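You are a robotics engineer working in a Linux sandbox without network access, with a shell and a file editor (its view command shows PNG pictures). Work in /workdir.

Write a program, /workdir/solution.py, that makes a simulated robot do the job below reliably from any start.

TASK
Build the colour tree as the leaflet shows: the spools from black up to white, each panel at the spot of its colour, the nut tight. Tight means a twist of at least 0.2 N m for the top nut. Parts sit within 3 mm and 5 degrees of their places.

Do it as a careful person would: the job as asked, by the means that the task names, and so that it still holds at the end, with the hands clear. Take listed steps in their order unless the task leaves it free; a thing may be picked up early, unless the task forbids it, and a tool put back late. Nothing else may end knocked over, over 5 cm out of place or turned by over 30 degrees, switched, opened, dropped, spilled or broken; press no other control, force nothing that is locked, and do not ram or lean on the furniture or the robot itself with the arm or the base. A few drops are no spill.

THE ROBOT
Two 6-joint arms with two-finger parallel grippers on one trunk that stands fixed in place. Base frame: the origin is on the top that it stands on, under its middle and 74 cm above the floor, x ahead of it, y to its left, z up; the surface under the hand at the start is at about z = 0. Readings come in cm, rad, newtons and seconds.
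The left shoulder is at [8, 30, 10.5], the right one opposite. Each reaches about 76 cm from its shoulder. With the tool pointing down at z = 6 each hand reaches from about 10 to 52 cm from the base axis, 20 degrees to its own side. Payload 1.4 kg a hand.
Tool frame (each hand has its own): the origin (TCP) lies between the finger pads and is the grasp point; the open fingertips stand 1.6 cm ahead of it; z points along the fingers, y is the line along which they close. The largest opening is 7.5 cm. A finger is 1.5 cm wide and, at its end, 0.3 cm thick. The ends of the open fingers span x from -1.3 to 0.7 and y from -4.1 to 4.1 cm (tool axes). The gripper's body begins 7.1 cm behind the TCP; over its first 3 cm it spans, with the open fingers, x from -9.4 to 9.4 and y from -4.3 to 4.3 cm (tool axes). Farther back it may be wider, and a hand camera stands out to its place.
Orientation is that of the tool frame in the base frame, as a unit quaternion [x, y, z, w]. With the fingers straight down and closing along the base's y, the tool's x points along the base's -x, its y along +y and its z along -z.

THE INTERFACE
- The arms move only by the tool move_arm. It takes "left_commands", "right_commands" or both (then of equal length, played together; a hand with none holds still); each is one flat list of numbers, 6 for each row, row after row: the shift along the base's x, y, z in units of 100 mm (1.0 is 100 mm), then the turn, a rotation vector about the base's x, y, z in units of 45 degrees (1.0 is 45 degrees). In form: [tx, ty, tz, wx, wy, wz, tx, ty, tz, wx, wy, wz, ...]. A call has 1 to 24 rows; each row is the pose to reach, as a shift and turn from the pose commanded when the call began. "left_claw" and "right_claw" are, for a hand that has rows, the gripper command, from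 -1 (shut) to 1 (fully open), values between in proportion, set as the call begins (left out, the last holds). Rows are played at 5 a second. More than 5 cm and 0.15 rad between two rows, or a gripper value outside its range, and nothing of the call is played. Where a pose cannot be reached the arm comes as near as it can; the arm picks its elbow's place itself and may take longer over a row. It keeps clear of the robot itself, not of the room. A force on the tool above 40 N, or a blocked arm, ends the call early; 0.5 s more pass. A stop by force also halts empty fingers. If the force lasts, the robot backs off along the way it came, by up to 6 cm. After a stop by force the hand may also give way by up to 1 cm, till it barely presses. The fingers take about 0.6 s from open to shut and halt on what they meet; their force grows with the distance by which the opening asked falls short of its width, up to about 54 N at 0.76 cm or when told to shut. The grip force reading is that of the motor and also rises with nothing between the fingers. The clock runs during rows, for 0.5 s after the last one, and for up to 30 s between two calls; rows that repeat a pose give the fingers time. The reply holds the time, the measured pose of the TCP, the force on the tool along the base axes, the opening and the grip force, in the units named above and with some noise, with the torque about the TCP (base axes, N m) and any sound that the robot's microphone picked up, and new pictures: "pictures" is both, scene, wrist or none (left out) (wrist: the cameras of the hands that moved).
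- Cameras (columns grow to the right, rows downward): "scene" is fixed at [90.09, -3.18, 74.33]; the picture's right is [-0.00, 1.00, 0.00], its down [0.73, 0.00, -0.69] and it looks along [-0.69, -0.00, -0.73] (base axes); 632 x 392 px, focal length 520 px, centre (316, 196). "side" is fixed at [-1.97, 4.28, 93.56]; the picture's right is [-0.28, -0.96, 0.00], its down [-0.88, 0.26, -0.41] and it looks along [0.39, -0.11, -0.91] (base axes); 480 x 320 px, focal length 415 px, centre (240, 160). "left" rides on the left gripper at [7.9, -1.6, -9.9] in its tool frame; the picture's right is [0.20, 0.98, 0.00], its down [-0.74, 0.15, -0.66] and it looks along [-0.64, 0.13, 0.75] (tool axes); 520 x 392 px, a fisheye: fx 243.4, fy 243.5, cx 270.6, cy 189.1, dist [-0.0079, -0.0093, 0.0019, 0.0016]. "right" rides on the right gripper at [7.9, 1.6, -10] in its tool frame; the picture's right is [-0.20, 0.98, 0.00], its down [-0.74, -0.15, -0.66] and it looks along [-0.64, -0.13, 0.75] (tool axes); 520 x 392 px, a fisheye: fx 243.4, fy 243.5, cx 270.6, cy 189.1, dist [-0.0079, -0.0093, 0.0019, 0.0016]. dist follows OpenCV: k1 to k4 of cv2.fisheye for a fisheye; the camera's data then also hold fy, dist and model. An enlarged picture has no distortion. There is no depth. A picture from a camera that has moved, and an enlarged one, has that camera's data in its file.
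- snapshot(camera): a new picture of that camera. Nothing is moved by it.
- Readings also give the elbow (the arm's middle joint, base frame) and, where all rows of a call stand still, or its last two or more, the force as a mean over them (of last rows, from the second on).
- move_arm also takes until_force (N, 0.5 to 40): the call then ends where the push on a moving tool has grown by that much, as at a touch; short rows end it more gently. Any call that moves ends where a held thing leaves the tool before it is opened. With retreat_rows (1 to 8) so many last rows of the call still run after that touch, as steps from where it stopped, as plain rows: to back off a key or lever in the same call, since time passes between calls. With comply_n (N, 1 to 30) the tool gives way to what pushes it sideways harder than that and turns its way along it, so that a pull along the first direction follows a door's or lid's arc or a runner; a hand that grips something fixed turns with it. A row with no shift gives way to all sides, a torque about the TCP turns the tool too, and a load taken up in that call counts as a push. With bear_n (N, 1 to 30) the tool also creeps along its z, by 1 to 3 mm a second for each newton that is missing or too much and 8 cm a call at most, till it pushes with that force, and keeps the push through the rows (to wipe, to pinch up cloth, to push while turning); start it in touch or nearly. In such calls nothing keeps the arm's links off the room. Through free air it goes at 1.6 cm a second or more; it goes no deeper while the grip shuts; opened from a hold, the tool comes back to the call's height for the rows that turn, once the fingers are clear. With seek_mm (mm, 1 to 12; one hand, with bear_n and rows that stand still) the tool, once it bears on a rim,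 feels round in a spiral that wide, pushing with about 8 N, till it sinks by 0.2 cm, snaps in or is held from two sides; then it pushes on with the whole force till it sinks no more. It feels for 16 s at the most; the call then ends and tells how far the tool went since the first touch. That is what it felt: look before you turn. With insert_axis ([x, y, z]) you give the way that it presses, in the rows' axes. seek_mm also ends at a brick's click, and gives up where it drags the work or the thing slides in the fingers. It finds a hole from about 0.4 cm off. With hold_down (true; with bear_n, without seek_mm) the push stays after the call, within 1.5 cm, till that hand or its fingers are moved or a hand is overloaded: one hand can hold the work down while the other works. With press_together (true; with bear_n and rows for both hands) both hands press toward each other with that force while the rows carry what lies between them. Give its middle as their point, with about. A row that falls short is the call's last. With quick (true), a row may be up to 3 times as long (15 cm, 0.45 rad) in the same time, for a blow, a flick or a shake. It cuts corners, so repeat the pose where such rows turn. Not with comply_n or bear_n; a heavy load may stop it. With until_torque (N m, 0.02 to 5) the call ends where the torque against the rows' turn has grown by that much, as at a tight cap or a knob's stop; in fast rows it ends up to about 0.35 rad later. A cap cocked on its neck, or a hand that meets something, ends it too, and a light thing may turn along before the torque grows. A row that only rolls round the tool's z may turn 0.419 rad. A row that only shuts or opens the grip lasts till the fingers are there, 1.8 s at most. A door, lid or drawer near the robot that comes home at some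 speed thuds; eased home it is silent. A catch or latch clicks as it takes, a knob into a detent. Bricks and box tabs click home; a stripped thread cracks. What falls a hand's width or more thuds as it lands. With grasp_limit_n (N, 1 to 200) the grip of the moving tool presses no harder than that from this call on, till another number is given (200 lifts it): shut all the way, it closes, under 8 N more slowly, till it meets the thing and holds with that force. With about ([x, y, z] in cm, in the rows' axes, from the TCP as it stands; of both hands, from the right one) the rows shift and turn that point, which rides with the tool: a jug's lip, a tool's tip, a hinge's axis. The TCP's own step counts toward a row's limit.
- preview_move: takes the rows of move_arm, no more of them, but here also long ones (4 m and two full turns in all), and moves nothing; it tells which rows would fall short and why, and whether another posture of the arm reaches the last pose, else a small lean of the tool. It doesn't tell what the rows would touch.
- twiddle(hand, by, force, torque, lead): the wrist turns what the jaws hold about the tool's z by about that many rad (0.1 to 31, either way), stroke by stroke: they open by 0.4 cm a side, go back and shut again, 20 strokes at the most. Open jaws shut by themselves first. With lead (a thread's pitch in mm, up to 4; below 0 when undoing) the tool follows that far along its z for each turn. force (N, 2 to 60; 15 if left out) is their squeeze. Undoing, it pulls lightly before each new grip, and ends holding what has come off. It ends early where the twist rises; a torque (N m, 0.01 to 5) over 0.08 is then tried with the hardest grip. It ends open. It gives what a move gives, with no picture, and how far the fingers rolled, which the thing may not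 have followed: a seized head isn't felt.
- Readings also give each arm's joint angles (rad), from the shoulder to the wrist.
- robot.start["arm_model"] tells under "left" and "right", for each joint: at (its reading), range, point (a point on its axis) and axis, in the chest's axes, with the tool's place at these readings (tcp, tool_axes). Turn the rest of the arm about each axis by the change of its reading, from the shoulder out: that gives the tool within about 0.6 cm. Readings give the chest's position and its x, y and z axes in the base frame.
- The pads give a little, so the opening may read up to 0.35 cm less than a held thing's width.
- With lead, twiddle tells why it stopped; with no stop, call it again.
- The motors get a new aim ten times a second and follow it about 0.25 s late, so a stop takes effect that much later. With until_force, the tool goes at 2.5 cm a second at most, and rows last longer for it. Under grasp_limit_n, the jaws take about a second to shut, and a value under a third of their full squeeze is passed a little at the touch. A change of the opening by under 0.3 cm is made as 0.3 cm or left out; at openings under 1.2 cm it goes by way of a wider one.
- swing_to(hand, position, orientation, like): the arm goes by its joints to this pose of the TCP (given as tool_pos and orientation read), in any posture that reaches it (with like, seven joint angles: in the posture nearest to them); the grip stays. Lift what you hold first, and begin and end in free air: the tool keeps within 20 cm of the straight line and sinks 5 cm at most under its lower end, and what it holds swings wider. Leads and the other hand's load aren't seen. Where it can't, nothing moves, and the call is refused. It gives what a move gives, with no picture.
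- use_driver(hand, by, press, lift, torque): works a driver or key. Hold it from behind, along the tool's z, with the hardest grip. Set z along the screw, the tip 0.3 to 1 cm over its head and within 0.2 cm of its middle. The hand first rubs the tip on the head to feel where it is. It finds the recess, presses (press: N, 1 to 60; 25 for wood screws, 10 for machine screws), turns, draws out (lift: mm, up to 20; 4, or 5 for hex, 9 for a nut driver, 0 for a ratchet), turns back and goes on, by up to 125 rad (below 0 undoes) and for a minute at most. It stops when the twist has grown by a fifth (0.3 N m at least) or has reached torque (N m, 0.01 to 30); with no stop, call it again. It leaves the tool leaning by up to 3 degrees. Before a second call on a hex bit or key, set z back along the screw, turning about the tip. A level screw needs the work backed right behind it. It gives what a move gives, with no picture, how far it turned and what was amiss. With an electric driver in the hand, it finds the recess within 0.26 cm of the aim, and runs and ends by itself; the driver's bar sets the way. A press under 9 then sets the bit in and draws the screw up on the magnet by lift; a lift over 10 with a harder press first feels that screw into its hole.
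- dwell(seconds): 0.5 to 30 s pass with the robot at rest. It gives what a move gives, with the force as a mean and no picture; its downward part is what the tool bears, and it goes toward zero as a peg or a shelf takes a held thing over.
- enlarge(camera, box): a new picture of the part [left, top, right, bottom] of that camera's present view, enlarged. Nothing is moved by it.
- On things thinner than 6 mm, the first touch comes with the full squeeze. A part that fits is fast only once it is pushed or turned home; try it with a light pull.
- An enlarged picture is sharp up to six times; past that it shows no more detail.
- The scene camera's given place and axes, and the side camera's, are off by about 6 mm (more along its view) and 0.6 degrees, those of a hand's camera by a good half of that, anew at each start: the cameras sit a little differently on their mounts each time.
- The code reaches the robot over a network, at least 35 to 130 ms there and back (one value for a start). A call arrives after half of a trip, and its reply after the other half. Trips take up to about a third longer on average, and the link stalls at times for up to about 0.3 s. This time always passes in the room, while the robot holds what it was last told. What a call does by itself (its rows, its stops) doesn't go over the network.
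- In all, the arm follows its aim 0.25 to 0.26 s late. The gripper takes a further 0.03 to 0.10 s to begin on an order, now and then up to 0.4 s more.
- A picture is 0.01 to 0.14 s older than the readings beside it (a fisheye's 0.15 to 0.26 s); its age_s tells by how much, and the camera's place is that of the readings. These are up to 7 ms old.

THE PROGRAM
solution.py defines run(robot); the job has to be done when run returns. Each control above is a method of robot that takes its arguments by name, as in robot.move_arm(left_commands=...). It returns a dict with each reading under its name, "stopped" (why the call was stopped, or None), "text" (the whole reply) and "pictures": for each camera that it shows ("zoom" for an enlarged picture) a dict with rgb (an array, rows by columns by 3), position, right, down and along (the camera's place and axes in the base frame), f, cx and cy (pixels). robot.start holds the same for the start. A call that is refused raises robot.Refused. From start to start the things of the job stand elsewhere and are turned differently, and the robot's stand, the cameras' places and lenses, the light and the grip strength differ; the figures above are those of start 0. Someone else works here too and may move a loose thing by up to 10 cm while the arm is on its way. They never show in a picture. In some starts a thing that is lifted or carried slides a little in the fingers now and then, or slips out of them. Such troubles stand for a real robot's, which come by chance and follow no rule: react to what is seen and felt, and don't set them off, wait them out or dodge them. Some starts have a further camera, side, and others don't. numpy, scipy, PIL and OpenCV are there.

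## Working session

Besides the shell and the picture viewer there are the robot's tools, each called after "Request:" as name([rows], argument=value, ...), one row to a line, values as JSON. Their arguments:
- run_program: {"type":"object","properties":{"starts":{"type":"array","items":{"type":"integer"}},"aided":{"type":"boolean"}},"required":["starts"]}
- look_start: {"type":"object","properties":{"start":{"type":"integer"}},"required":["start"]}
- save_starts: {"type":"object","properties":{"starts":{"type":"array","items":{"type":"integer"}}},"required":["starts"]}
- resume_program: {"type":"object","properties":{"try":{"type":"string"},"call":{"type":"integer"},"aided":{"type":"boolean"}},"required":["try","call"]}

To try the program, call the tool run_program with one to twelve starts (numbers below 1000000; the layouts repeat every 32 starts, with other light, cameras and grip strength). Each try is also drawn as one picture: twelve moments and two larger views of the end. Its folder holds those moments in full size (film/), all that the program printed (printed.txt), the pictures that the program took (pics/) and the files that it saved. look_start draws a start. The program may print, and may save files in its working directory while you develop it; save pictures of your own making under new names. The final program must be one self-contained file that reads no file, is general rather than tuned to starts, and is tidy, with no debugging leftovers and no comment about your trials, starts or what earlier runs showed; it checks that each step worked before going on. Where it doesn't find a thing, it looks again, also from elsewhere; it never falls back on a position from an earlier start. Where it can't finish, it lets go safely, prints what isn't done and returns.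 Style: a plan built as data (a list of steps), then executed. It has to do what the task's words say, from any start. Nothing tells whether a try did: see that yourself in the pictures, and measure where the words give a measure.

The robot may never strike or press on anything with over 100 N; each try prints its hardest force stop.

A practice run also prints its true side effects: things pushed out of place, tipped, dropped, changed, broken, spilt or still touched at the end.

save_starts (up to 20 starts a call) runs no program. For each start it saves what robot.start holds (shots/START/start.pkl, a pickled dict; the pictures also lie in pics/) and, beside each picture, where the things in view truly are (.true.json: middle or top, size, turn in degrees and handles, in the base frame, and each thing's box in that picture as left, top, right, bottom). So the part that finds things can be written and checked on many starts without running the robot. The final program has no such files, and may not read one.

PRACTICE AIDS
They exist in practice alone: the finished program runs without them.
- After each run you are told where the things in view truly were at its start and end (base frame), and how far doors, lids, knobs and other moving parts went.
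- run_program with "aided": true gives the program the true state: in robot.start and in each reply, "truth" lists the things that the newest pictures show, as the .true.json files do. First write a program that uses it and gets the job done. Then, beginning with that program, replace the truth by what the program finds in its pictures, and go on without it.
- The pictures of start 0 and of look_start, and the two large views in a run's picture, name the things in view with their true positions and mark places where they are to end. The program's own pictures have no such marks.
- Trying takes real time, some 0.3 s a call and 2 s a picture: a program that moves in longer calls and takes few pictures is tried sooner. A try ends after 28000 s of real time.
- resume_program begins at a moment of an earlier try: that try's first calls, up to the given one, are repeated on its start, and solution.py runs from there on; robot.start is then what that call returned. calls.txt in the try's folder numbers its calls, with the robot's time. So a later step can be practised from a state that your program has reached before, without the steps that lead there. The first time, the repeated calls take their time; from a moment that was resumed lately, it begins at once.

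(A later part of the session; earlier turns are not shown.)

```bash
cd /workdir; cat src/g_grasp.py src/j_plan.py
```

```text
# ---------------------------------------------------------------- choosing how to hold a part
# A hold is the tool's pose in the part's frame. A way is a few tool poses that must all be free.

YAW_STEP = 12 * DEG
YAWS = pose(R=np.array([rz(k * YAW_STEP) for k in range(30)]))
# The nut is turned in strokes that swing the leaning hand so far to each side.
SWING = 4 * YAW_STEP
TIP_ABOVE = dict(dict.fromkeys(SPOOLS, 0.25), disc=0.0, nut=0.2)
# The leans (degrees) that a hand can take close to the table.
LEANS = (-35, -28, -20, -10, 0, 15, 30, 40, 46)
PANEL_OPENING, PANEL_RELEASE = 3.0, 1.8
# How much wider than a turned part the fingers open: usually, and where it is narrow.
SLACK, TIGHT_SLACK = 2.2, 1.4
HAND_OVER_COST = 0.8


def by_edges(name, holds):
    return name in COLOURS and np.abs(holds[..., 0, 1]).max() > 0.7


def by_ends(holds):
    return np.abs(holds[..., 2, 1]).max() > 0.7


def thickness(name, hold):
    """How wide a part is between the fingers."""
    if name in RADIUS:
        return HEIGHT[name] if by_ends(hold) else 2 * RADIUS[name]
    return 2 * hold[0, 3] + TAB_W if by_edges(name, hold) else THICK


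def opening_for(name, holds=np.eye(4), slack=SLACK):
    if name in RADIUS:
        return min(FULL_OPENING, thickness(name, holds) + slack)
    return FULL_OPENING if by_edges(name, holds) else PANEL_OPENING


def leaning(tilt, z):
    """The tool leaning by so many degrees from straight down, with its fingertips' lowest corner at the height z."""
    R = ry(np.pi - tilt * DEG)
    return pose(z * Z - R @ (np.interp(tilt, (-12, 10), (-0.7, 0.6)), 0, FINGERTIP), R)


def round_holds(name):
    """Holds with the fingertips just over the table, leaning more or less."""
    return np.array([leaning(tilt, TIP_ABOVE[name]) for tilt in (10, 18, 25, 31, 37, 42, 0, -12, -24, -35)])


def loose_holds(name, T):
    """Sets of holds on a turned part that lies at T any way up, each with its worth:
    across its axis or, if it is on its side, by its two ends; low down, or higher up."""
    floor, on_side = corners(name, T)[:, 2].min(), abs(T[2, 2]) < 0.3
    for ends, share in itertools.product(range(1 + on_side), (0.17, 0.7)):
        x, y, z = at(T, HEIGHT[name] / 2 * Z if ends else middle_of(name))
        below = pose((x, y, floor), rz(heading(T[:3, 2]) + ends * np.pi / 2))
        hands = np.array([leaning(tilt, share * (z - floor)) for tilt in LEANS])
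        holds = inv(T) @ below @ YAWS[::len(YAWS) // 2 if tipped(T) else 1] @ hands[:, None]
        yield holds.reshape(-1, 4, 4), 0.5 * ends - 1.3 * share


def outcomes(name, holds):
    """If a turned part is set down by these holds with the hand at each of its leans:
    the part's axes, the tilt at which it then comes to rest, and what that is worth."""
    axes = np.array([leaning(tilt, 0)[:3, :3] for tilt in LEANS]) @ holds[..., None, :3, :3].swapaxes(-1, -2)
    tilt = np.arccos((axes[..., 2, 2] if name == 'nut' else np.abs(axes[..., 2, 2])).clip(-1, 1))
    rest = np.radians(RESTS[name])[np.abs(tilt[..., None] - np.radians(RESTS[name])).argmin(-1)]
    return axes, rest, -1.3 * rest - 3.2 * np.abs(tilt - rest)


def backed(tools, distance):
    """Where the tool stands before it moves in to a hold, and after it has let go."""
    return tools @ pose(-distance * Z)


@functools.lru_cache
def panel_holds(colour):
    """Holds with both pads well on the panel's faces, and what each is worth for pushing it home."""
    upper = itertools.product((-60, -45, -30, -15, 0, 8, 15, 22, 30, 37, 45, 60, 75),
                              np.arange(-1, 4, 0.8), (13, 12.3, 11.4, 10.4, 9.3, 8.2, 7.1))
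    lower = itertools.product((-135, -90, 90, 135, 180), (-0.5, 1.5), (1.5, 3, 5, 8))
    holds = np.array([pose((x, 0, z), ry(np.pi - a * DEG) @ rz(roll))
                      for a, x, z in (*upper, *lower) for roll in (0, np.pi)])
    pads = at(holds, [(0, 0, 1.3), (-1.1, 0, 0.2), (0.5, 0, 0.2), (0, 0, -0.3)])
    on_face = (clearance(pads[:, :, None], 0, SHAPE[colour]) < 0.01).all(-1)
    body = hand_solids(PANEL_OPENING, 0)[4:] + [box((6, -3, -13), (11, 3, -8))]
    balls = load_balls(colour)
    free = clearance(at(np.linalg.inv(holds), balls[:, :3]), balls[:, 3], body) > 1.3
    holds = holds[on_face & free]
    depth = (clearance(at(holds, [(-0.5, 0, -1.3), (-0.5, 0, -2.2)])[:, :, None], 0, SHAPE[colour]) < 0.01).sum(-1)
    return holds, 0.08 * depth - 0.1 * (np.abs(holds[:, 0, 3]) - 0.5).clip(0)


@functools.lru_cache
def edge_holds(colour):
    """Holds across a panel's narrower rows, for when its faces are out of reach, and what each is worth."""
    holds, worth = [], []
    for (low, high), side, roll in itertools.product(panel_boxes(colour), (-90, 90), (-90, 90)):
        width = high[0] - low[0]
        balls = hand_balls(width + 0.8, 0)
        for z in np.arange(low[2] + 0.6, high[2] - 0.5, 0.6) if width < FULL_OPENING - 1 else ():
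            face = pose((low[0] + width / 2, 0, z), rx(side * DEG) @ rz(roll * DEG))
            flush = [(leaning(tilt, -0.35), -abs(tilt) / 80) for tilt in (-24, -18, -12, 0, 10, 20, 30)]
            deep = [(pose(R=ry(np.pi - tilt * DEG)) @ pose((0.2, 0, -0.8)), 0.3) for tilt in range(-75, 76, 15)]
            for hold, value in flush + deep:
                if clearance(at(face @ hold, balls[:, :3]), balls[:, 3], SHAPE[colour]) > 0.2:
                    holds.append(face @ hold)
                    worth.append(value - 0.04 * abs(z - 6))
    return np.array(holds), np.array(worth)


def beside(colour, hold, holds):
    """For each of the holds on a panel's faces, whether a second hand has room there while one hand is at `hold`."""
    balls = hand_balls(PANEL_OPENING, 0)
    hand = hand_solids(opening_for(colour, hold), 0) + [box((6, -3, -13), (10.5, 3, -8.3))]
    return clearance(at(inv(hold) @ holds, balls[:, :3]), balls[:, 3], hand, 1.3) > 1.1


@functools.lru_cache
def hold_pairs(colour):
    holds = panel_holds(colour)[0]
    return np.array([beside(colour, hold, holds) for hold in holds])


def merit(arm, ways, solids, opening):
    """For each way, how comfortably the arm follows it: up to 1.5, or -inf if it cannot."""
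    q = posture(arm.base(), np.stack(np.broadcast_arrays(*ways), -3))
    room = arm.room(q).min(-1) / 0.12
    free, off = np.zeros(room.shape), np.zeros(room.shape)
    if (room > 0).any():
        free[room > 0] = arm.clearance(q[room > 0], solids, opening).min(-1)
        off[room > 0] = arm.clearance(q[room > 0], arm.keep_out(), opening).min(-1)
    least = np.minimum(room, free)
    worth = least.clip(0, 1) + 0.06 * room.clip(0, 4) + 0.1 * free.clip(0, 2.5) - 0.08 * (3 - off).clip(0)
    return np.where(least > 0.05, worth, -np.inf)


def best_pick(scene, name, T, holds, merits):
    """The arm and hold of the highest merit that the controller allows, rather not like one tried at that place."""
    merits, tools = np.reshape(merits, (2, -1)), T @ holds
    for _ in range(40):
        worth = merits.copy()
        for side, tool in scene.tried[name]:
            apart = norm(tools[:, :3] - tool[:3], axis=1) @ (1, 1, 1, 0.1)
            worth[side] -= 0.7 * np.exp(-(apart / 0.7) ** 2)
        side, k = np.unravel_index(worth.argmax(), worth.shape)
        if np.isinf(worth[side, k]):
            break
        scene.tried[name].append((side, tools[k]))
        scene.arms[1 - side].park()
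        if scene.arms[side].allowed(approach(name, T, holds[k]), tools[k]):
            return scene.arms[side], holds[k]
        merits[side, k] = -np.inf
    raise Cramped('no hand can reach it')


def obstacles(arm, name):
    return arm.scene.things(name) + arm.scene.fixtures


def approach(name, T, holds):
    """From where the hand looks at a part at T before it moves in: its fingers are clear of the part there."""
    if name not in COLOURS:
        return shifted(backed(T @ holds, 3), 3 * Z)
    distances = np.arange(5, 12.0)
    tips = at(holds[..., None, :, :] @ pose(-distances[:, None] * Z), [(0, 0, FINGERTIP), (-2, 0, 0), (-4, 0, -2), (-6, 0, -4)])
    return T @ holds @ pose(-distances[(clearance(tips, 0, SHAPE[name]) > 1.8).argmax(-1)][..., None] * Z)


def pick_merit(arm, name, T, holds, slack=SLACK):
    """The merit of taking a part at T by each of the holds. Only the fingertips may touch the table."""
    tools, opening = T @ holds, opening_for(name, holds, slack)
    merits = merit(arm, [approach(name, T, holds), tools, shifted(tools, 3 * Z)], obstacles(arm, name), opening)
    balls = hand_balls(opening, arm.camera_y)
    heights = at(tools, balls[:, :3])[..., 2] - balls[:, 3]
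    return np.where((heights > np.interp(balls[:, 2], (-6, 1), (0.7, -0.45))).all(-1), merits, -np.inf)


def slot_entry(slot):
    """Where a panel begins its way into the slot: above it and a little away from the trunk."""
    return slot @ pose((1.5, 0, FOOT_H - SLOT_FLOOR + 1.3))


def slot_merit(arm, colour, holds):
    slot = arm.scene.place_of(colour)
    ways = [slot_entry(slot) @ holds, shifted(slot @ holds, 2.9 * Z), slot @ holds, backed(slot @ holds, 3.5)]
    return merit(arm, ways, obstacles(arm, colour) + [TABLE], PANEL_RELEASE)


def rod_merit(arm, name, holds):
    """For each hold, and each turn of the part about the rod."""
    tools = arm.scene.lying['foot'] @ YAWS @ holds[..., None, :, :]
    ways = [shifted(tools, z * Z) for z in (ROD_TOP + 1.8, max(SEAT[name], 12.2))]
    solids = [s for s in obstacles(arm, name) if norm(s.centre[:2] - arm.scene.lying['foot'][:2, 3]) > 0.5]
    merits = merit(arm, ways, solids, opening_for(name))
    return minimum_filter1d(merits, 2 * round(SWING / YAW_STEP) + 1, mode='wrap') if name == 'nut' else merits


def panel_values(scene, colour, hand_overs):
    """For each arm and hold, how good the best way into the slot is, with so many hand-overs at most."""
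    holds, worth = panel_holds(colour)
    values = np.array([slot_merit(arm, colour, holds) + worth for arm in scene.arms])
    for _ in range(hand_overs):
        passed = np.where(hold_pairs(colour), values[::-1, None], -np.inf).max(-1)
        values = np.maximum(values, np.minimum(passed, 1.5) + 0.5 * worth - HAND_OVER_COST)
    return values


def hemmed_in(scene, colour):
    """Whether a panel that is still to be built in lies where no hand has room to take it."""
    if colour not in scene.lying or scene.placed(colour):
        return False
    merits = (pick_merit(arm, colour, straightened(scene.lying[colour]), holds)
              for holds, _ in (panel_holds(colour), edge_holds(colour)) for arm in scene.arms)
    return not any(np.isfinite(merit).any() for merit in merits)


def choose_panel_pick(scene, colour):
    """The arm and hold for a panel: by its faces if they can be reached, else by its edges."""
    T, holds = straightened(scene.lying[colour]), panel_holds(colour)[0]
    with contextlib.suppress(Cramped):
        picks = np.array([pick_merit(arm, colour, T, holds) for arm in scene.arms])
        for hand_overs in (0, 3):
            total = picks + panel_values(scene, colour, hand_overs)
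            if total.max() > 3 - HAND_OVER_COST:
                break
        return best_pick(scene, colour, T, holds, total)
    holds, worth = edge_holds(colour)
    return best_pick(scene, colour, T, holds, [pick_merit(arm, colour, T, holds) + worth for arm in scene.arms])


def choose_meeting(giver, taker):
    """The taker's hold on the giver's panel, and the panel's pose in free air for the hand-over."""
    scene, colour, given = giver.scene, giver.load, inv(giver.grip)
    holds = panel_holds(colour)[0]
    values = np.where(beside(colour, given, holds), panel_values(scene, colour, 2)[scene.arms.index(taker)], -np.inf)
    rng, n = scene.dice, 5000
    places = pose(rng.uniform((20, -14, 24), (38, 14, 38), (n, 3)), Rotation.random(n, rng).as_matrix()) @ pose(-7 * Z)
    solids = scene.things() + scene.fixtures
    gives = merit(giver, [places @ given, approach(colour, places, given)], solids, opening_for(colour, given))
    places, gives = places[gives > 1.2], gives[gives > 1.2]
    for _ in range(min(200, np.isfinite(values).sum())):
        k = values.argmax()
        takes = merit(taker, [places @ holds[k], approach(colour, places, holds[k])], solids, PANEL_OPENING)
        total = gives + takes - 0.01 * places[:, 2, 3]
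        for j in np.argsort(-total)[:min(8, (takes > 1.1).sum())]:
            other = giver.solids(colour, posture(giver.base(), places[j] @ given))
            way = np.array([places[j] @ holds[k], approach(colour, places[j], holds[k])])
            if taker.clearance(posture(taker.base(), way), other, PANEL_OPENING).min() > 0.6:
                return holds[k], places[j]
        values -= 0.4 * (norm(holds[:, :3, :3] - holds[k, :3, :3], axis=(1, 2)) < 0.01)
        values[k] = -np.inf
    raise Trouble('there is no way to hand it over')


def round_values(scene, name, T):
    """For each arm and hold of a turned part at T: the merit of the pick, and that of the whole way to the rod."""
    holds = round_holds(name)
    picks = np.array([pick_merit(arm, name, T, YAWS @ holds[:, None]) for arm in scene.arms])
    return picks, picks + [rod_merit(arm, name, holds).max(-1, keepdims=True) for arm in scene.arms]


def choose_round_pick(scene, name):
    """The arm and hold for a turned part. A pick that does not lead to the rod costs a second one."""
    picks, totals = round_values(scene, name, scene.lying[name])
    second = max(rod_merit(arm, name, round_holds(name)).max() for arm in scene.arms) - HAND_OVER_COST
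    holds = (YAWS @ round_holds(name)[:, None]).reshape(-1, 4, 4)
    return best_pick(scene, name, scene.lying[name], holds, np.maximum(totals, picks + second))


def choose_loose_pick(scene, name):
    """The arm and hold for a turned part that is toppled or cramped, rather one by which it can be set upright."""
    T, sets = scene.lying[name], list(loose_holds(name, scene.lying[name]))
    merits = [pick_merit(arm, name, T, holds, TIGHT_SLACK) + outcomes(name, holds)[2].max(-1) + worth
              for arm in scene.arms for holds, worth in sets]
    return best_pick(scene, name, T, np.concatenate([holds for holds, _ in sets]), merits)


def free_places(scene, name):
    """Upright poses on the open table, where either hand has room to come by."""
    points = np.array(list(itertools.product(range(16, 46, 3), range(-44, 45, 4), [0])), float)
    room = clearance(points[:, None] + Z, RADIUS.get(name, 7), scene.things(name) + scene.fixtures, 6)
    return pose(points[room > min(4.5, room.max() - 1)])


def choose_drag(scene, name):
    """The arm, the hold of its shut fingertips on top of a part, and the way along which to draw that into the open."""
    T, balls, solids = scene.lying[name], load_balls(name), obstacles(scene.arms[0], name)
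    middles = at(T, panel_boxes(name).mean(1) if name in COLOURS else [middle_of(name)])
    columns = middles[:, None] + np.arange(0, 3, 0.05)[:, None] * Z
    tops = middles + 0.05 * (clearance(columns[:, :, None], 0, moved(SHAPE[name], T)) > 0).argmax(1)[:, None] * Z
    hands = YAWS @ np.array([leaning(tilt, 0) for tilt in (-42, *LEANS, 54)])[:, None]
    tools = (pose(tops)[:, None, None] @ hands).reshape(-1, 4, 4)
    ways = 5 * YAWS[:, :3, 0]
    walls = [solid for solid in solids if solid.corners[:, 2].max() > corners(name, T)[:, 2].min() + 0.5]
    room = clearance(at(T, balls[:, :3]) + np.linspace(0, ways, 6)[:, :, None], balls[:, 3], walls)
    worth = room[-1] - 0.5 * norm(tops.mean(0) + ways[:, None] - free_places(scene, name)[:, :3, 3], axis=-1).min(1)
    worth[room.min(0) < min(room[0, 0], 0.3) - 0.1] = -np.inf
    for k in np.argsort(-worth)[:min(6, np.isfinite(worth).sum())]:
        way = [approach(name, T, inv(T) @ tools), *(shifted(tools, step) for step in np.linspace(0, ways[k], 3))]
        with contextlib.suppress(Cramped):
            merits = [merit(arm, way, solids + [TABLE], 0) - 0.1 * norm(tools[:, :3, 3] - tops.mean(0), axis=1)
                      for arm in scene.arms]
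            return *best_pick(scene, name, T, inv(T) @ tools, merits), ways[k]
    raise Cramped('no hand can reach it')


# ---------------------------------------------------------------- the steps

def raise_hands(scene):
    for arm in scene.arms:
        arm.rise()


def pick_up(scene, name):
    arm, hold = (choose_panel_pick if name in COLOURS else choose_round_pick)(scene, name)
    take(arm, name, hold)


def get_hold(scene, name):
    """Gets a part into a hand. One that is toppled or cramped is first brought into the open.
    The first means that there is room for is used; after repeated misses, the next one."""
    for _ in range(8):
        if scene.holder(name):
            return scene.holder(name)
        if name not in scene.lying:
            raise Trouble('it is not to be found')
        upright = standing(scene.lying[name])
        means = [pick_up] + [drag_out] * (not upright) if name in COLOURS else [pick_up] * upright + [move_aside, drag_out]
        first = max(0, scene.misses[name] - 1) % len(means)
        for attempt in means[first:] + means[:first]:
            with contextlib.suppress(Cramped):
                attempt(scene, name)
                break
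        else:
            break
    raise Trouble('no hand can reach it')


def fetch_round(scene, name):
    """Gets a turned part into a hand that can put it on the rod; from afar, by way of the table's middle."""
    for _ in range(4):
        arm = get_hold(scene, name)
        if rod_merit(arm, name, inv(arm.grip)).max() > 0:
            return arm
        places = free_places(scene, name)
        places = places[(pick_merit(arm, name, places[:, None] @ YAWS, inv(arm.grip)) > 0.8).any(1)][::2]
        if len(places):
            values = np.array([round_values(scene, name, T)[1].max() for T in places])
            set_down(arm, places[values >= values.max() - 0.15][:, None] @ YAWS)
        else:
            put_aside(arm)
    raise Trouble('no hand gets it to the rod')


def fetch_panel(scene, colour):
    """Gets a panel into a hand that can put it in its slot, passing it from hand to hand as often as that needs."""
    arm = get_hold(scene, colour)
    for _ in range(5):
        if not by_edges(colour, inv(arm.grip)) and slot_merit(arm, colour, inv(arm.grip)) > 0:
            return arm
        arm = hand_over(arm)
        check_grip(arm)
    raise Trouble('no hand gets it to its slot')


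def thread_on(scene, name):
    if not scene.placed(name):
        put_on_rod(fetch_round(scene, name))
    if not sits_well(scene, name):
        raise Trouble('it does not sit in its place')


def plug_in(scene, colour):
    if not scene.placed(colour):
        put_in_slot(fetch_panel(scene, colour))
    true_up(scene, colour)


def screw_on(scene, name):
    if not scene.placed(name):
        start_on_thread(fetch_round(scene, name))
    holds = shifted(round_holds(name), 0.35 * Z)
    merits = np.array([rod_merit(arm, name, holds).max(-1) for arm in scene.arms])
    side, k = np.unravel_index(merits.argmax(), merits.shape)
    scene.arms[1 - side].park()
    screw_down(scene.arms[side], holds[k])


def clear_hands(scene):
    for arm in scene.arms:
        arm.park()


Step = collections.namedtuple('Step', 'title action part', defaults=[None])
PLAN = [Step('raise the hands', raise_hands),
        Step('find the parts', survey),
        *(Step(f'put the {name} spool on the rod', thread_on, name) for name in SPOOLS),
        *(Step(f'put the {colour} panel in its slot', plug_in, colour)
          for colour in ('yellow', 'orange', 'red', 'purple', 'blue', 'green')),
        Step('put the disc on the rod', thread_on, 'disc'),
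        Step('screw the nut on tight', screw_on, 'nut'),
        *(Step(f'see that the {colour} panel still stands upright', plug_in, colour) for colour in COLOURS),
        Step('clear the hands', clear_hands)]
ATTEMPTS = 9
# What calls for another attempt: trouble at the table, or pictures that leave nothing to compute with.
SETBACKS = Trouble, ValueError, LookupError, ArithmeticError, cv2.error


# ---------------------------------------------------------------- carrying out the plan

def back_off(arm):
    """Gets a hand clear after trouble. It keeps its part only if that is still in the fingers and free to lift."""
    name = arm.load
    if name:
        balls = load_balls(name)
        caught = clearance(at(arm.held(), balls[:, :3]), 0, arm.scene.things()) < -0.3
        if gripping(arm) and not caught:
            return arm.glide(shifted(arm.tool(), 2.5 * Z), keep=0)
        arm.scene.lying[name], arm.load = arm.held(), None
        arm.scene.fallen.add(name)
    arm.jaws(min(FULL_OPENING, arm.width() + 1.5))
    arm.withdraw()


def regain_footing(scene):
    """After trouble: backs the hands off, looks at the whole table anew, and at how a part lies in a hand."""
    for arm in sorted(scene.arms, key=lambda arm: bool(arm.load)):
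        with contextlib.suppress(Trouble):
            back_off(arm)
    survey(scene)
    for arm in scene.arms:
        if arm.load:
            review_grip(arm)


def carry_out(scene, step):
    for attempt in range(ATTEMPTS):
        try:
            if attempt:
                regain_footing(scene)
            if step.part is None:
                step.action(scene)
            else:
                step.action(scene, step.part)
            return True
        except (*SETBACKS, scene.robot.Refused) as trouble:
            print(f'Trouble with "{step.title}": {trouble}')
    return False


def give_up(scene, steps):
    """Puts what the hands hold on the table, draws them back, and tells what is left undone."""
    for arm in scene.arms:
        with contextlib.suppress(*SETBACKS, scene.robot.Refused):
            if arm.load:
                sides = [pose(R=ry(a * DEG)) for a in ((0, 90, 180, 270) if arm.load in COLOURS else (0,))]
                sides = np.array([shifted(T, -corners(arm.load, T)[:, 2].min() * Z) for T in sides])
                set_down(arm, free_places(scene, arm.load)[:, None, None] @ YAWS[:, None] @ sides)
            arm.park()
    print('Not done:', '; '.join(step.title for step in steps))


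def next_step(scene, steps):
    """The first of the steps, unless it is for a panel that cannot be taken before its neighbours are gone."""
    panels = itertools.takewhile(lambda step: step.action is plug_in, steps)
    return next((step for step in panels if not hemmed_in(scene, step.part)), steps[0])


def run(robot):
    scene, steps = Scene(robot), list(PLAN)
    while steps:
        step = next_step(scene, steps)
        if not carry_out(scene, step):
            return give_up(scene, steps)
        steps.remove(step)
    print('The colour tree is built.')
```

```bash
cd /workdir; cat src/h_skills.py
```

```text
# ---------------------------------------------------------------- looking at a thing

def grip_doubt(arm):
    """A held part lies flat between the pads, but it may have slid or turned along them."""
    tool = arm.tool()
    return doubt(arm.held(), [0.4, 0.15, 0.4], np.radians([1, 4, 1]), tool[:3, 3], tool[:3, :3])


def look(cameras, name, T, own):
    """The fit of a part that is believed to be at T, give or take `own`, by the cameras that have it in sight."""
    points = corners(name, T)
    sightings = [(camera.pictures(points), camera.doubt(T)) for camera in cameras if camera.sight(points, name) > 0.4]
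    return agree(sightings, model_of(name), T, own, cameras[0].scene.blockers(name))


def locate(arm, name, T, own):
    """The pose of a part as a hand near it has it. The hand sees a panel edge-on, so other cameras help."""
    helped = look(arm.scene.fixed, name, T, own) if name in COLOURS else Fit(T, own)
    views = arm.pictures(corners(name, helped.T))
    found = fit(views, model_of(name), helped.T, arm.doubt(helped.T) + helped.cov, arm.scene.blockers(name))
    if not (found.good or helped.good and found.support > 0.3 and found.count > 100):
        raise Trouble('it is not where it was')
    return found.T


def gripping(arm):
    return abs(arm.width() - arm.span) < 0.25


def check_width(arm):
    if not gripping(arm):
        raise Trouble('it is not between the fingers')


def check_grip(arm):
    """Makes sure that the part is still in the hand, and measures how it lies there."""
    check_width(arm)
    with contextlib.suppress(Trouble):
        arm.grip = inv(arm.tool()) @ locate(arm, arm.load, arm.held(), grip_doubt(arm))
    return arm.held()


def post_observer(arm, name, T, points, novelty=0.0):
    """Brings a hand's camera to where it sees these points of a part at T, and a panel from the side."""
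    q, eyes = arm.vantages(points.mean(0), 20, 55, 0.35)
    solids = arm.scene.things(name) + arm.scene.other(arm).solids(name)
    way = at(inv(T), eyes)
    worth = np.abs(unit(way)[:, 1]).clip(0, 0.6) - 0.01 * norm(way, axis=1)
    worth += novelty * norm(eyes - arm.aimed().eye, axis=1).clip(0, 20)
    seen = np.array([1 - hidden(points, eye, solids).mean() for eye in eyes])
    if seen.any():
        arm.travel(q[np.argmax(seen + worth)], margin=3.5)


def review_grip(arm):
    """Measures with the other hand's help how a part lies in the hand, where it may have slid far."""
    other, name, T = arm.scene.other(arm), arm.load, arm.held()
    post_observer(other, name, T, corners(name, T))
    found = look([other, *arm.scene.fixed], name, T, 10 * grip_doubt(arm) + arm.doubt(T))
    other.park()
    arm.grip = inv(arm.tool()) @ locate(arm, name, found.T, found.cov)


def measure(name, T, cov, focus, cameras):
    """Where a part near T is against the foot, by each of the cameras that sees the focus points."""
    scene, sightings = cameras[0].scene, []
    foot = scene.lying['foot']
    for camera in cameras:
        if camera is scene.holder(name) or camera.sight(focus, name) > 0.3:
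            regions = [np.r_[corners(name, T), corners('foot', foot)], corners(name, T)]
            views = camera.pictures(*regions, *[focus] * (not np.array_equal(focus, regions[1])))
            anchor = views and camera.register(views)
            if anchor:
                depth = np.r_[0, 0, 0, 0.004 * (T[:3, 3] - views[0].eye)]
                sightings.append((views, carried(anchor.cov, foot, T) + doubt(T, 0.02, 0.1 * DEG) + np.outer(depth, depth)))
    found = agree(sightings, model_of(name), T, cov, scene.blockers(name))
    if not found.good:
        raise Trouble('the cameras do not see it where it should be')
    return found.T


def watch(arm, focus, helpers):
    """Measures where the held part is."""
    check_width(arm)
    T = measure(arm.load, arm.held(), grip_doubt(arm) + arm.doubt(arm.held()), focus, [arm, *helpers])
    arm.grip = inv(arm.tool()) @ T
    return T


# ---------------------------------------------------------------- taking a part

def squeeze(arm, name, hold, force):
    arm.span = thickness(name, hold) - 0.1
    if abs(arm.jaws(0, grasp_limit_n=force) - arm.span) > 0.3:
        raise Trouble('the fingers did not get hold of it')


def close_on(arm, name, T, hold):
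    arm.settle(approach(name, T, hold) @ pose(Z) if name in COLOURS else backed(T @ hold, 3), 0.3)
    arm.settle(T @ hold, 0.2, 1.3 * DEG)
    squeeze(arm, name, hold, 200 if name in COLOURS else 35)
    arm.load, arm.grip = name, inv(arm.tool()) @ T


def slot_is_empty(arm, T):
    """Whether the slot of a stand lies open at T, as far as any camera can tell."""
    scene, model, told = arm.scene, model_of('empty slot'), []
    for camera in (arm, *scene.fixed):
        if len(Samples(camera.aimed(), model, T, scene.blockers()).uv) > 10:
            views = camera.pictures(at(T, 1.6 * Z + 2.5 * BEVELS))
            own = doubt(T, [0.3, 0.3, 0.05], np.radians([0.1, 0.1, 2]))
            told.append(fit(views, model, T, camera.doubt(T) + own, scene.blockers()).support > 0.5)
            if told[-1]:
                break
    return any(told) or not told


def draw_out(arm, T):
    """Pulls a panel out of its stand, which is light and comes along if the tab is canted."""
    for cant in (0, 2, -2):
        tool = T @ pose(R=rx(cant * DEG)) @ inv(arm.grip)
        if cant:
            arm.settle(tool, 0.3)
        arm.glide(shifted(tool, 3.5 * Z), 0.4)
        if slot_is_empty(arm, T):
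            return
        arm.glide(shifted(tool, 0.6 * Z), 0.4)
        if arm.strained():
            return arm.glide(shifted(tool, 3.5 * Z))
        arm.glide(tool)
    let_go(arm, T)
    raise Trouble('it sticks in its stand')


def grasp(arm, name, hold, slack=SLACK):
    scene, T = arm.scene, arm.scene.lying[name]
    own = resting_doubt(name, T, 0.6)
    scene.misses[name] += 1
    arm.jaws(opening_for(name, hold, slack))
    if name in COLOURS:
        post_observer(arm, name, T, corners(name, T))
        found = look([arm], name, T, resting_doubt(name, T, 1.2))
        if found.count > 80 and (not found.good or norm(gap(found.T, T)[3:]) > 2):
            raise Trouble('it is not where it was')
        T, own = found.T, found.cov + doubt(T, 0.2, 0.3 * DEG)
    arm.go(approach(name, straightened(T), hold))
    scene.lying[name] = locate(arm, name, T, own)
    close_on(arm, name, straightened(scene.lying[name]), hold)
    del scene.tried[name], scene.misses[name]


def take(arm, name, hold, slack=SLACK):
    grasp(arm, name, hold, slack)
    T = straightened(arm.scene.lying.pop(name))
    if name in COLOURS and standing(T):
        draw_out(arm, T)
    else:
        arm.glide(shifted(arm.tool(), 3.5 * Z), 0.6)
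    check_grip(arm)


def hand_over(giver):
    name, taker = giver.load, giver.scene.other(giver)
    for _ in range(3):
        hold, place = choose_meeting(giver, taker)
        giver.go(place @ inv(giver.grip))
        if norm(gap(check_grip(giver), place)[3:]) < 1:
            break
    taker.jaws(PANEL_OPENING)
    taker.go(approach(name, giver.held(), hold))
    T = locate(taker, name, giver.held(), giver.doubt(giver.held()) + grip_doubt(giver))
    close_on(taker, name, T, hold)
    giver.load = None
    giver.jaws(opening_for(name, inv(giver.grip)))
    giver.glide(approach(name, giver.held(), inv(giver.grip)))
    giver.park()
    return taker


# ---------------------------------------------------------------- putting a part in its place

STROKE, HOVER = 1.3, 0.35
# Where a part is tried, one place after another, from where the cameras see its mouth.
TAPS = 0.12 * np.array([(0, 0), (0, 1), (0, -1), (0, 2), (0, -2), (1.2, 0.5), (-1.2, -0.5), (1.2, -1.5), (-1.2, 1.5),
                        (0, 3), (0, -3)])


def stroke(arm, aim):
    """Lifts the hand and lowers it to an aim, always alike, so that the joints' friction and play act alike."""
    arm.slide(aim, STROKE * np.array([0.6, 0.9, 0.9, 0.7, 0.5, 0.3, 0.15, 0.05, 0, 0]))


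def steer(arm, T):
    """Mends the aim, stroke by stroke, until the readings have the held part at T."""
    for count in range(4):
        miss = gap(T, arm.held())
        askew = norm(miss[:3]) > 1.3 * DEG
        if norm(miss[3:5]) < 0.04 + 0.015 * count and abs(miss[5]) < 0.12 and not askew:
            return
        aim = swung(arm.aim, miss[:3] * askew, (arm.aim @ arm.grip)[:3, 3])
        stroke(arm, shifted(aim, miss[3:] * (0.7 if count else 0.9)))


def taps(arm, T, push, *sights):
    """Sets the held part over the mouth T of its place and pushes it down, again and again at nearby spots.
    After each push it tells by how much the hand was held back."""
    arm.glide(shifted(T, STROKE * Z) @ inv(arm.grip), keep=0)
    aim = shifted(arm.aim, -0.75 * STROKE * Z)
    for offset in TAPS:
        hover = T @ pose((*offset, HOVER))
        stroke(arm, aim)
        steer(arm, hover)
        for _ in range(3):
            believed = arm.held()
            surprise = norm(gap(watch(arm, *sights), believed)[3:])
            steer(arm, hover)
            if surprise < 0.15:
                break
        aim, before = arm.aim, arm.held()[2, 3]
        arm.slide(aim, np.linspace(0, -HOVER - push, 7)[1:])
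        yield HOVER + push - (before - arm.held()[2, 3])
        arm.slide(arm.aim, [0.5, 1.0, 1.5])
    raise Trouble('it does not go in')


def enter(arm, T, *sights):
    """Taps the held part on the mouth T of its place until it sinks in freely."""
    next(lag for lag in taps(arm, T, 0.65, *sights) if lag < 0.26)
    arm.grip = inv(arm.tool()) @ shifted(T, (arm.held()[2, 3] - T[2, 3]) * Z)


def let_go(arm, T, opening=None):
    arm.jaws(opening or opening_for(arm.load, inv(arm.grip)))
    arm.scene.lying[arm.load], arm.load = T, None
    arm.withdraw()


def play_of(name, place):
    """The doubt about a part that has been let go at its place."""
    return doubt(place, [0.05, 0.05, 0.3], np.radians([2, 1, 0.6] if name in COLOURS else 0.3), axes=place[:3, :3])


def inspect(scene, name):
    """Measures a part that has been let go on the tree, with a hand's camera brought near if need be."""
    T = scene.place_of(name)
    points, side = corners(name, T), int(T[1, 3] < scene.lying['foot'][1, 3] + 0.01)
    scene.built.discard(name)
    for observer in (None, scene.arms[side], scene.arms[1 - side]):
        if observer:
            scene.other(observer).park()
            post_observer(observer, name, T, points, novelty=0.02)
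        with contextlib.suppress(Trouble):
            if observer or max(arm.sight(points, name) for arm in scene.arms) > 0.5:
                scene.lying[name] = measure(name, T, play_of(name, T), points, scene.arms + scene.fixed)
                return scene.lying[name]
    raise Trouble('it is not to be seen in its place')


def sits_well(scene, name, within=0.24):
    T = inv(scene.place_of(name)) @ inspect(scene, name)
    off = at(T, middle_of(name)) - middle_of(name)
    well = norm(off) < within and abs(off[2]) < 0.2 and norm(rotvec(T[:3, :3])) < 4.5 * DEG
    if well:
        scene.built.add(name)
    return well


def rod_axis(arm, name, hold):
    """The foot's frame, turned about the rod so that the hold suits the arm best."""
    return arm.scene.lying['foot'] @ YAWS[rod_merit(arm, name, hold).argmax()]


def bring_over_tip(arm, tip):
    """Brings the held part over the rod's tip, and tells what to watch there and with which cameras."""
    sights = at(tip, 0.5 * Z + 1.2 * BEVELS), arm.scene.fixed
    arm.go(shifted(tip, 1.8 * Z) @ inv(arm.grip))
    watch(arm, *sights)
    return sights


def put_on_rod(arm):
    scene, name = arm.scene, arm.load
    axis = rod_axis(arm, name, inv(arm.grip))
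    tip = shifted(axis, ROD_TOP * Z)
    enter(arm, tip, *bring_over_tip(arm, tip))
    heights = np.arange(ROD_TOP - 0.8, SEAT[name] + 0.15, -0.2)
    tools = np.array([shifted(axis, z * Z) @ inv(arm.grip) for z in heights])
    q = posture(arm.base(), tools)
    good = (arm.room(q) > 0) & (arm.clearance(q, scene.things() + [TABLE], opening_for(name)) > 0.3)
    last = np.argmin(np.r_[good, False]) - 1
    for k in range(last % 10, last + 1, 10):
        arm.glide(tools[k])
    let_go(arm, scene.place_of(name))


def sway(arm, slot):
    """How far to the side the middle of the panel between the open fingers lies from its place, if that is seen."""
    name = arm.load
    arm.pause()
    with contextlib.suppress(Trouble):
        T = measure(name, slot, play_of(name, slot), corners(name, slot), [arm, *arm.scene.fixed])
        return at(inv(slot) @ T, middle_of(name))[1]
    return 0


def press_home(arm):
    """Pushes the held panel to its slot's floor and lets it go.
    The slot has play, so the panel may tip against one wall; then it is gripped and let go anew."""
    slot, things = arm.scene.place_of(arm.load), arm.scene.things()
    arm.slide(arm.aim, np.linspace(0, slot[2, 3] - arm.held()[2, 3] - 0.15, 6)[1:])
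    opening = next((width for width in (PANEL_OPENING, 2.6, 2.2)
                    if arm.clearance(arm.joints()[None], things, width)[0] > 0.5), PANEL_RELEASE)
    for _ in range(8):
        arm.jaws(opening)
        aside = sway(arm, slot)
        if abs(aside) < 0.15:
            break
        arm.slide(shifted(arm.aim, -0.25 * aside * slot[:3, 1]), [0.3, 0.6, 0.3, 0, 0])
        arm.jaws(0)
    let_go(arm, slot, opening)


def put_in_slot(arm):
    scene, name = arm.scene, arm.load
    slot = scene.place_of(name)
    mouth = shifted(slot, (FOOT_H - SLOT_FLOOR) * Z)
    focus = at(mouth, list(itertools.product((-1.9, 0, 1.9), (-0.4, 0.4), (0.1, 1.5))))
    arm.go(slot_entry(slot) @ inv(arm.grip))
    post_observer(scene.other(arm), name, slot, focus)
    sights = focus, [scene.other(arm)] + scene.fixed
    watch(arm, *sights)
    enter(arm, mouth, *sights)
    press_home(arm)


def true_up(scene, colour):
    """Takes hold of a panel again while it leans in its slot or stands too high, as far as a hand gets at it."""
    slot, (holds, worth) = scene.place_of(colour), panel_holds(colour)
    for _ in range(3):
        if sits_well(scene, colour):
            return
        merits = [pick_merit(arm, colour, slot, holds) + slot_merit(arm, colour, holds) + worth for arm in scene.arms]
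        try:
            arm, hold = best_pick(scene, colour, slot, holds, merits)
        except Cramped:
            break
        grasp(arm, colour, hold)
        press_home(arm)
    if not sits_well(scene, colour):
        if not sits_well(scene, colour, within=0.5):
            raise Trouble('it does not sit in its place')
        print(f'The {colour} panel is in its slot, but leans against one wall of it.')


# ---------------------------------------------------------------- bringing a part within reach

def set_down(arm, places):
    """Lowers the held part to the table at the best of these resting poses, and lets it go."""
    name, hold = arm.load, inv(arm.grip)
    places = places.reshape(-1, 4, 4)
    merits = pick_merit(arm, name, places, hold) - 0.01 * norm(places[:, :3, 3] - arm.held()[:3, 3], axis=1)
    if not np.isfinite(merits).any():
        raise Trouble('there is no free place for it')
    T = places[merits.argmax()]
    arm.scene.other(arm).park()
    arm.go(shifted(T, 3 * Z) @ hold)
    arm.settle(shifted(T, 0.1 * Z) @ hold, 0.2)
    let_go(arm, T)


def put_aside(arm):
    """Sets the held turned part down in the open. If it is toppled, the hand leans so as to turn it toward upright."""
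    scene, name = arm.scene, arm.load
    axes, tilts, worth = outcomes(name, inv(arm.grip))
    places = (free_places(scene, name)[:, None] @ YAWS).reshape(-1, 4, 4)
    ease = np.minimum(*(pick_merit(arm, name, places, leaning(LEANS[k], 1)) for k in (0, -1)))
    ease -= 0.02 * norm(places[:, :3, 3] - arm.held()[:3, 3], axis=1)
    turns = np.array([pose(R=rz(a * DEG)) for a in ((-90, 90) if by_ends(inv(arm.grip)) else (0,))])
    places = (places[np.argsort(-ease)[:30], None] @ turns).reshape(-1, 4, 4)
    places = places @ np.array([grounded(name, R) for R in axes])[:, None]
    best = (worth + pick_merit(arm, name, places, inv(arm.grip)).max(1)).argmax()
    set_down(arm, places[best])
    T = scene.lying[name]
    rest = grounded(name, rz(heading(T[:3, 2])) @ ry(tilts[best]))
    scene.lying[name] = shifted(rest, at(T, middle_of(name)) * (1, 1, 0))


def move_aside(scene, name):
    arm, hold = choose_loose_pick(scene, name)
    take(arm, name, hold, TIGHT_SLACK)
    put_aside(arm)


def drag_out(scene, name):
    """Presses the shut fingertips lightly on a part and draws it out of its corner."""
    arm, hold, way = choose_drag(scene, name)
    T = scene.lying[name]
    scene.fallen.add(name)
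    scene.misses[name] += 1
    arm.jaws(0)
    arm.go(approach(name, T, hold))
    T = locate(arm, name, T, resting_doubt(name, T, 0.6))
    arm.settle(shifted(T @ hold, 0.7 * Z), 0.2)
    for _ in range(8):
        arm.slide(arm.aim, [-0.25, -0.25])
        if arm.force()[2] > 8:
            break
    arm.glide(shifted(arm.tool(), way), 0.4)
    scene.lying[name] = shifted(T, way)
    del scene.tried[name], scene.misses[name]
    arm.glide(shifted(arm.tool(), 0.8 * Z), keep=0)
    arm.withdraw()
    survey(scene)


# ---------------------------------------------------------------- the nut

PITCH, NUT_GRIP, TWIST = 0.125, 35, 0.3


def swing(arm, axis, z, hold, end, **options):
    """Takes the hand round the rod to one end of a stroke, in step with a nut at the height z."""
    now = heading((inv(axis) @ arm.tool() @ inv(hold))[:3, 0])
    angles = np.linspace(now, end, int(abs(end - now) / 0.11) + 2)[1:]
    arm.play(posture(arm.base(), np.array([axis @ pose(z * Z, rz(a)) @ hold for a in angles])), **options)


def start_on_thread(arm):
    """Sets the held nut on the rod's tip and gives it its first stroke."""
    axis = rod_axis(arm, 'nut', inv(arm.grip))
    tip = axis @ pose(ROD_TOP * Z, rz(SWING))
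    sights = bring_over_tip(arm, tip)
    next(lag for lag in taps(arm, tip, 0.45, *sights) if watch(arm, *sights)[2, 3] < tip[2, 3] - 0.035)
    z = arm.held()[2, 3]
    arm.scene.lying['nut'], arm.load = shifted(axis, z * Z), None
    swing(arm, axis, z - 0.15, inv(arm.grip), -SWING)
    arm.jaws(opening_for('nut'))
    arm.withdraw()


def nut_height(arm, z):
    """The height of the nut on its thread, which is thought to be z."""
    scene = arm.scene
    T = shifted(scene.lying['foot'], z * Z)
    scene.built.discard('nut')
    scene.lying['nut'] = measure('nut', T, doubt(T, [0.03, 0.03, 0.3], 0.3 * DEG), corners('nut', T), [arm, *scene.fixed])
    return scene.lying['nut'][2, 3] - scene.lying['foot'][2, 3]


def screw_down(arm, hold):
    """Turns the nut stroke by stroke, until it is down and the twist has stopped two strokes running."""
    axis, opening = rod_axis(arm, 'nut', hold), opening_for('nut')
    first = axis @ pose(R=rz(SWING)) @ hold
    arm.jaws(opening)
    arm.go(shifted(backed(first, 3), (ROD_TOP + 1) * Z))
    z, stops = nut_height(arm, np.clip(arm.scene.lying['nut'][2, 3], SEAT['nut'], ROD_TOP)), 0
    arm.settle(shifted(first, z * Z), 0.2)
    for count in range(45):
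        squeeze(arm, 'nut', hold, NUT_GRIP)
        try:
            swing(arm, axis, z - 0.1, hold, -SWING, until_torque=TWIST)
            stops, z = 0, z - PITCH * SWING / np.pi
        except Stopped:
            stops += 1
        arm.jaws(opening)
        if stops or count % 4 == 3:
            z = nut_height(arm, z)
        if stops > 1:
            if z > SEAT['nut'] + 0.1:
                raise Trouble('it jams before it is down')
            arm.scene.built.add('nut')
            return arm.withdraw()
        swing(arm, axis, z, hold, SWING)
    raise Trouble('it does not get tight')
```

```bash
cd /workdir; export OMP_NUM_THREADS=1 OPENBLAS_NUM_THREADS=1; cat dev/dry.py | head -60; cat dev/lib.py | head -80; cat dev/dbg.py | head -120; python3 -m pyflakes --version 2>&1 | head -1
```

```text
# kinematic dry run of the whole plan on saved layouts; vision is mocked by belief
_n=__name__;__name__='x'
exec(open('/workdir/dev/m14.py').read())
Arm.USUAL=np.zeros(24)
class Fake:
    class Refused(Exception):pass
    def __init__(s,start):s.start=start;s.r={k:v for k,v in start.items() if k!='pictures'};s.r['stopped']=None;s.r['text']='';s.calls=0;s.sc=None;s.nut=16.1;s.rows=0
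    def preview_move(s,**k):return dict(text='')
    def move_arm(s,**k):
        s.calls+=1;s.r=dict(s.r,stopped=None)
        for a in s.sc.arms:
            c=k.get(a.name+'_commands')
            if c is None:continue
            c=np.reshape(c,(-1,6));T0=a.reading();P=[T0]+[nudged(T0,np.r_[r[3:]*45*DEG,r[:3]*10]) for r in c];s.rows+=len(c)
            for A,B in zip(P,P[1:]):
                g=gap(B,A);assert norm(g[3:])<5 and norm(g[:3])<.15,g
            s.r[a.name+'_tool_pos']=P[-1][:3,3].tolist();s.r[a.name+'_orientation']=Rotation.from_matrix(P[-1][:3,:3]).as_quat().tolist()
            cl=k.get(a.name+'_claw')
            if cl is not None:
                w=(cl+1)/2*7.5
                if w<.1:
                    th={**s.sc.lying,**{b.load:b.held() for b in s.sc.arms if b.load}}
                    n=min((n for n in th if n!='foot'),key=lambda n:clearance(P[-1][None,:3,3],0,moved(SHAPE[n],th[n]),20)-(n=='nut')*.3);w=a.span
                s.r[a.name+'_gripper_width']=w
            if 'until_torque' in k:
                s.nut=max(SEAT['nut'],s.nut-.1)
                if s.nut==SEAT['nut']:s.r['stopped']='stopped by torque'
        return s.r
def locate(cam,name,T,own):return T
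def look(cams,name,T,own):return Fit(T,own,90,100)
def measure(name,T,cov,focus,cams,*a):
    if name=="nut" and not cams[0].scene.holder("nut"):return shifted(T,(cams[0].scene.robot.nut-T[2,3])*Z)
    return T
def slot_is_empty(*a):return True
def survey(sc,*a):
    for a in sc.arms:a.park()
def dry(s):
    sc=world(s);r=sc.robot=Fake(sc.robot.start);r.sc=sc;t=time.time()
    for a in sc.arms:a.errors=np.zeros(24)
    raise_hands(sc);survey(sc);o=[]
    steps=list(PLAN[2:])
    while steps:
        st=next_step(sc,steps);steps.remove(st)
        if st.part and st.part not in sc.lying and st.part not in COLOURS:o.append(st.part+'?');continue
        c=r.calls
        try:st.action(sc,*[st.part]*bool(st.part));o.append(f"{(st.part or st.title)[:3]} {r.calls-c}")
        except (Trouble,KeyError) as e:
            o.append(f"[{st.part} FAIL {e} {_tb.extract_tb(e.__traceback__)[2:4] and [f.name for f in _tb.extract_tb(e.__traceback__)[2:5]]}]");sc.lying.pop(st.part,None)
            for a in sc.arms:a.load=None;a.withdraw()
    print(s,' '.join(o),'rows',r.rows,'cpu',round(time.time()-t),flush=True)
if _n=='__main__':
    for s in sys.argv[1:]:dry(int(s))
import glob as _g
for _f in sorted(_g.glob('/workdir/src/*.py'))+['/workdir/dev/spy.py','/workdir/dev/dbg.py']:exec(compile(open(_f).read(),_f,'exec'))
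import pickle,json,glob,time,sys
def draw(view,model,T,blockers=(),scale=1,im=None,col=None):
    if im is None:im=cv2.resize(np.uint8(np.clip(255*(view.rgb/255)**.8,0,255)),None,fx=scale,fy=scale,interpolation=cv2.INTER_CUBIC)
    s=Samples(view,model,T,blockers)
    if len(s.uv):
        o,w=s.candidates(3);m=(w*np.exp(-.5*o**2)).max(1)
        for u,k in zip(s.uv,m):
            cv2.circle(im,tuple(np.int32(((u+.5)*scale-.5)*16)),16,col or ((0,255,0) if k>.5 else (255,255,0) if k>.2 else (255,0,255)),-1,cv2.LINE_AA,4)
    return im
def sheet(ims,path,cols=3):
    h=max(i.shape[0] for i in ims);w=max(i.shape[1] for i in ims);rows=(len(ims)+cols-1)//cols
    M=np.zeros((h*rows,w*cols,3),np.uint8)
    for k,i in enumerate(ims):M[k//cols*h:k//cols*h+i.shape[0],k%cols*w:k%cols*w+i.shape[1]]=i
    cv2.imwrite(path,M[...,::-1])
np.set_printoptions(precision=2,suppress=True,linewidth=170)

def load(run):
    return unstream(f'/workdir/runs/{run}/log.pkl')
def unstream(p):
    o=[]
    with open(p,'rb') as f:
        try:
            while 1:o.append(pickle.load(f))
        except (EOFError,pickle.UnpicklingError):pass
    return o[0] if isinstance(o[0],list) else o
def pic(p):
    return p if p['rgb'].ndim==3 else dict(p,rgb=cv2.imdecode(p['rgb'],cv2.IMREAD_COLOR))
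class Stub:
    def __init__(s,start):s.start=start
def truths(run):
    th={}
    for n,k,r in load(run):
        if isinstance(r,dict):
            for t in r.get('truth') or []:th.setdefault(t['name'],t)
    return {n:true_pose(th[l],n) for n,l in LONG.items() if l in th}
class Replay:
    class Refused(Exception):pass
    class Done(BaseException):pass
    def __init__(s,run,upto=None):
        s.log=[e for e in load(run) if e[0]!='mark'];s.start=s.log[0][2];s.i=0;s.upto=upto or len(s.log)-1
    def __getattr__(s,name):
        def g(**k):
            if s.i>=s.upto:raise s.Done('end')
            s.i+=1;n,kk,r=s.log[s.i]
            if n!=name or kk.get('camera')!=k.get('camera'):raise s.Done(f'diverged at {s.i}: {n} vs {name}')
            if isinstance(r,str):raise s.Refused(r)
            return dict(r,text=r.get('text',''),pictures={c:pic(p) for c,p in (r.get('pictures') or {}).items()})
        return g
class Recs:
    def __init__(s,d):
        d=d if d[0]=='/' else '/workdir/runs/'+d
        s.log=unstream(d+'/log.pkl');s.r=unstream(d+'/fits.pkl')
    def views(s,rec):
        out=[]
        for tag,T in rec['views']:
            v=View(pic(list(s.log[tag][2]['pictures'].values())[0]));v.T=T.copy();out.append(v)
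        return out
    def model(s,rec):return tree_model(rec.get('parts') or {}) if rec['name']=='foot' else model_of(rec['name'])
    def blockers(s,rec):return [Solid(np.float64(c),np.float64(p)) for c,p in rec['blockers']]
    def show(s,rec,k=-1,T=None,scale=1):
        return draw(s.views(rec)[k],s.model(rec),rec['T'] if T is None else T,s.blockers(rec),scale)
def state(run,tag,call=None):
    """scene as dumped, with the readings of the last move up to call"""
    g={};exec(open('/workdir/dev/harn.py').read().split('def restore')[1].split('def run(')[0].join(['def restore','']),globals())
    log=load(run);rd=[e[2] for e in log[:(call or len(log))+1] if isinstance(e[2],dict) and 'time' in e[2] and 'left_tool_pos' in e[2]][-1]
    return restore(Stub(rd),f'/workdir/runs/{run}/state_{tag}.pkl')
def nearest(arm,q,opening=None,cargo=None):
    sc=arm.scene
    named=[(n,moved(SHAPE[n],T)) for n,T in sc.lying.items()]+[('stand',sc.stands),('fix',FIXTURES),('leaf',sc.fixtures[len(FIXTURES):]),('table',[TABLE]),('other',sc.other(arm).solids())]
    return sorted((round(float(arm.clearance(q[None],s,opening,cargo)[0]),2),n) for n,s in named)[:3]
Stub.Refused=KeyError
Stub.preview_move=lambda s,**k:dict(text='')
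def album(run,tag,a,b):
    """the surveys of calls a..b, with the cameras' errors as dumped in a state; and the truths seen in them"""
    sc=state(run,tag,a);log=load(run);sv=[];th={}
    for i in range(a,b+1):
        n,k,r=log[i]
        if not isinstance(r,dict):continue
        for t in r.get('truth') or []:th[t['name']]=t
        if n=='move_arm':sc.readings=r
        if n in('snapshot','enlarge'):
            cam=next(c for c in sc.arms+sc.fixed if c.name==k['camera'])
            if n=='enlarge' and cam in sc.arms and k['box']!=[140,0,400,200]:continue
            sv.append(record(cam,View(pic(list(r['pictures'].values())[0]),cam.place(cam.errors)@inv(cam.given()))))
    return sc,sv,th
python3.13: No module named pyflakes
```

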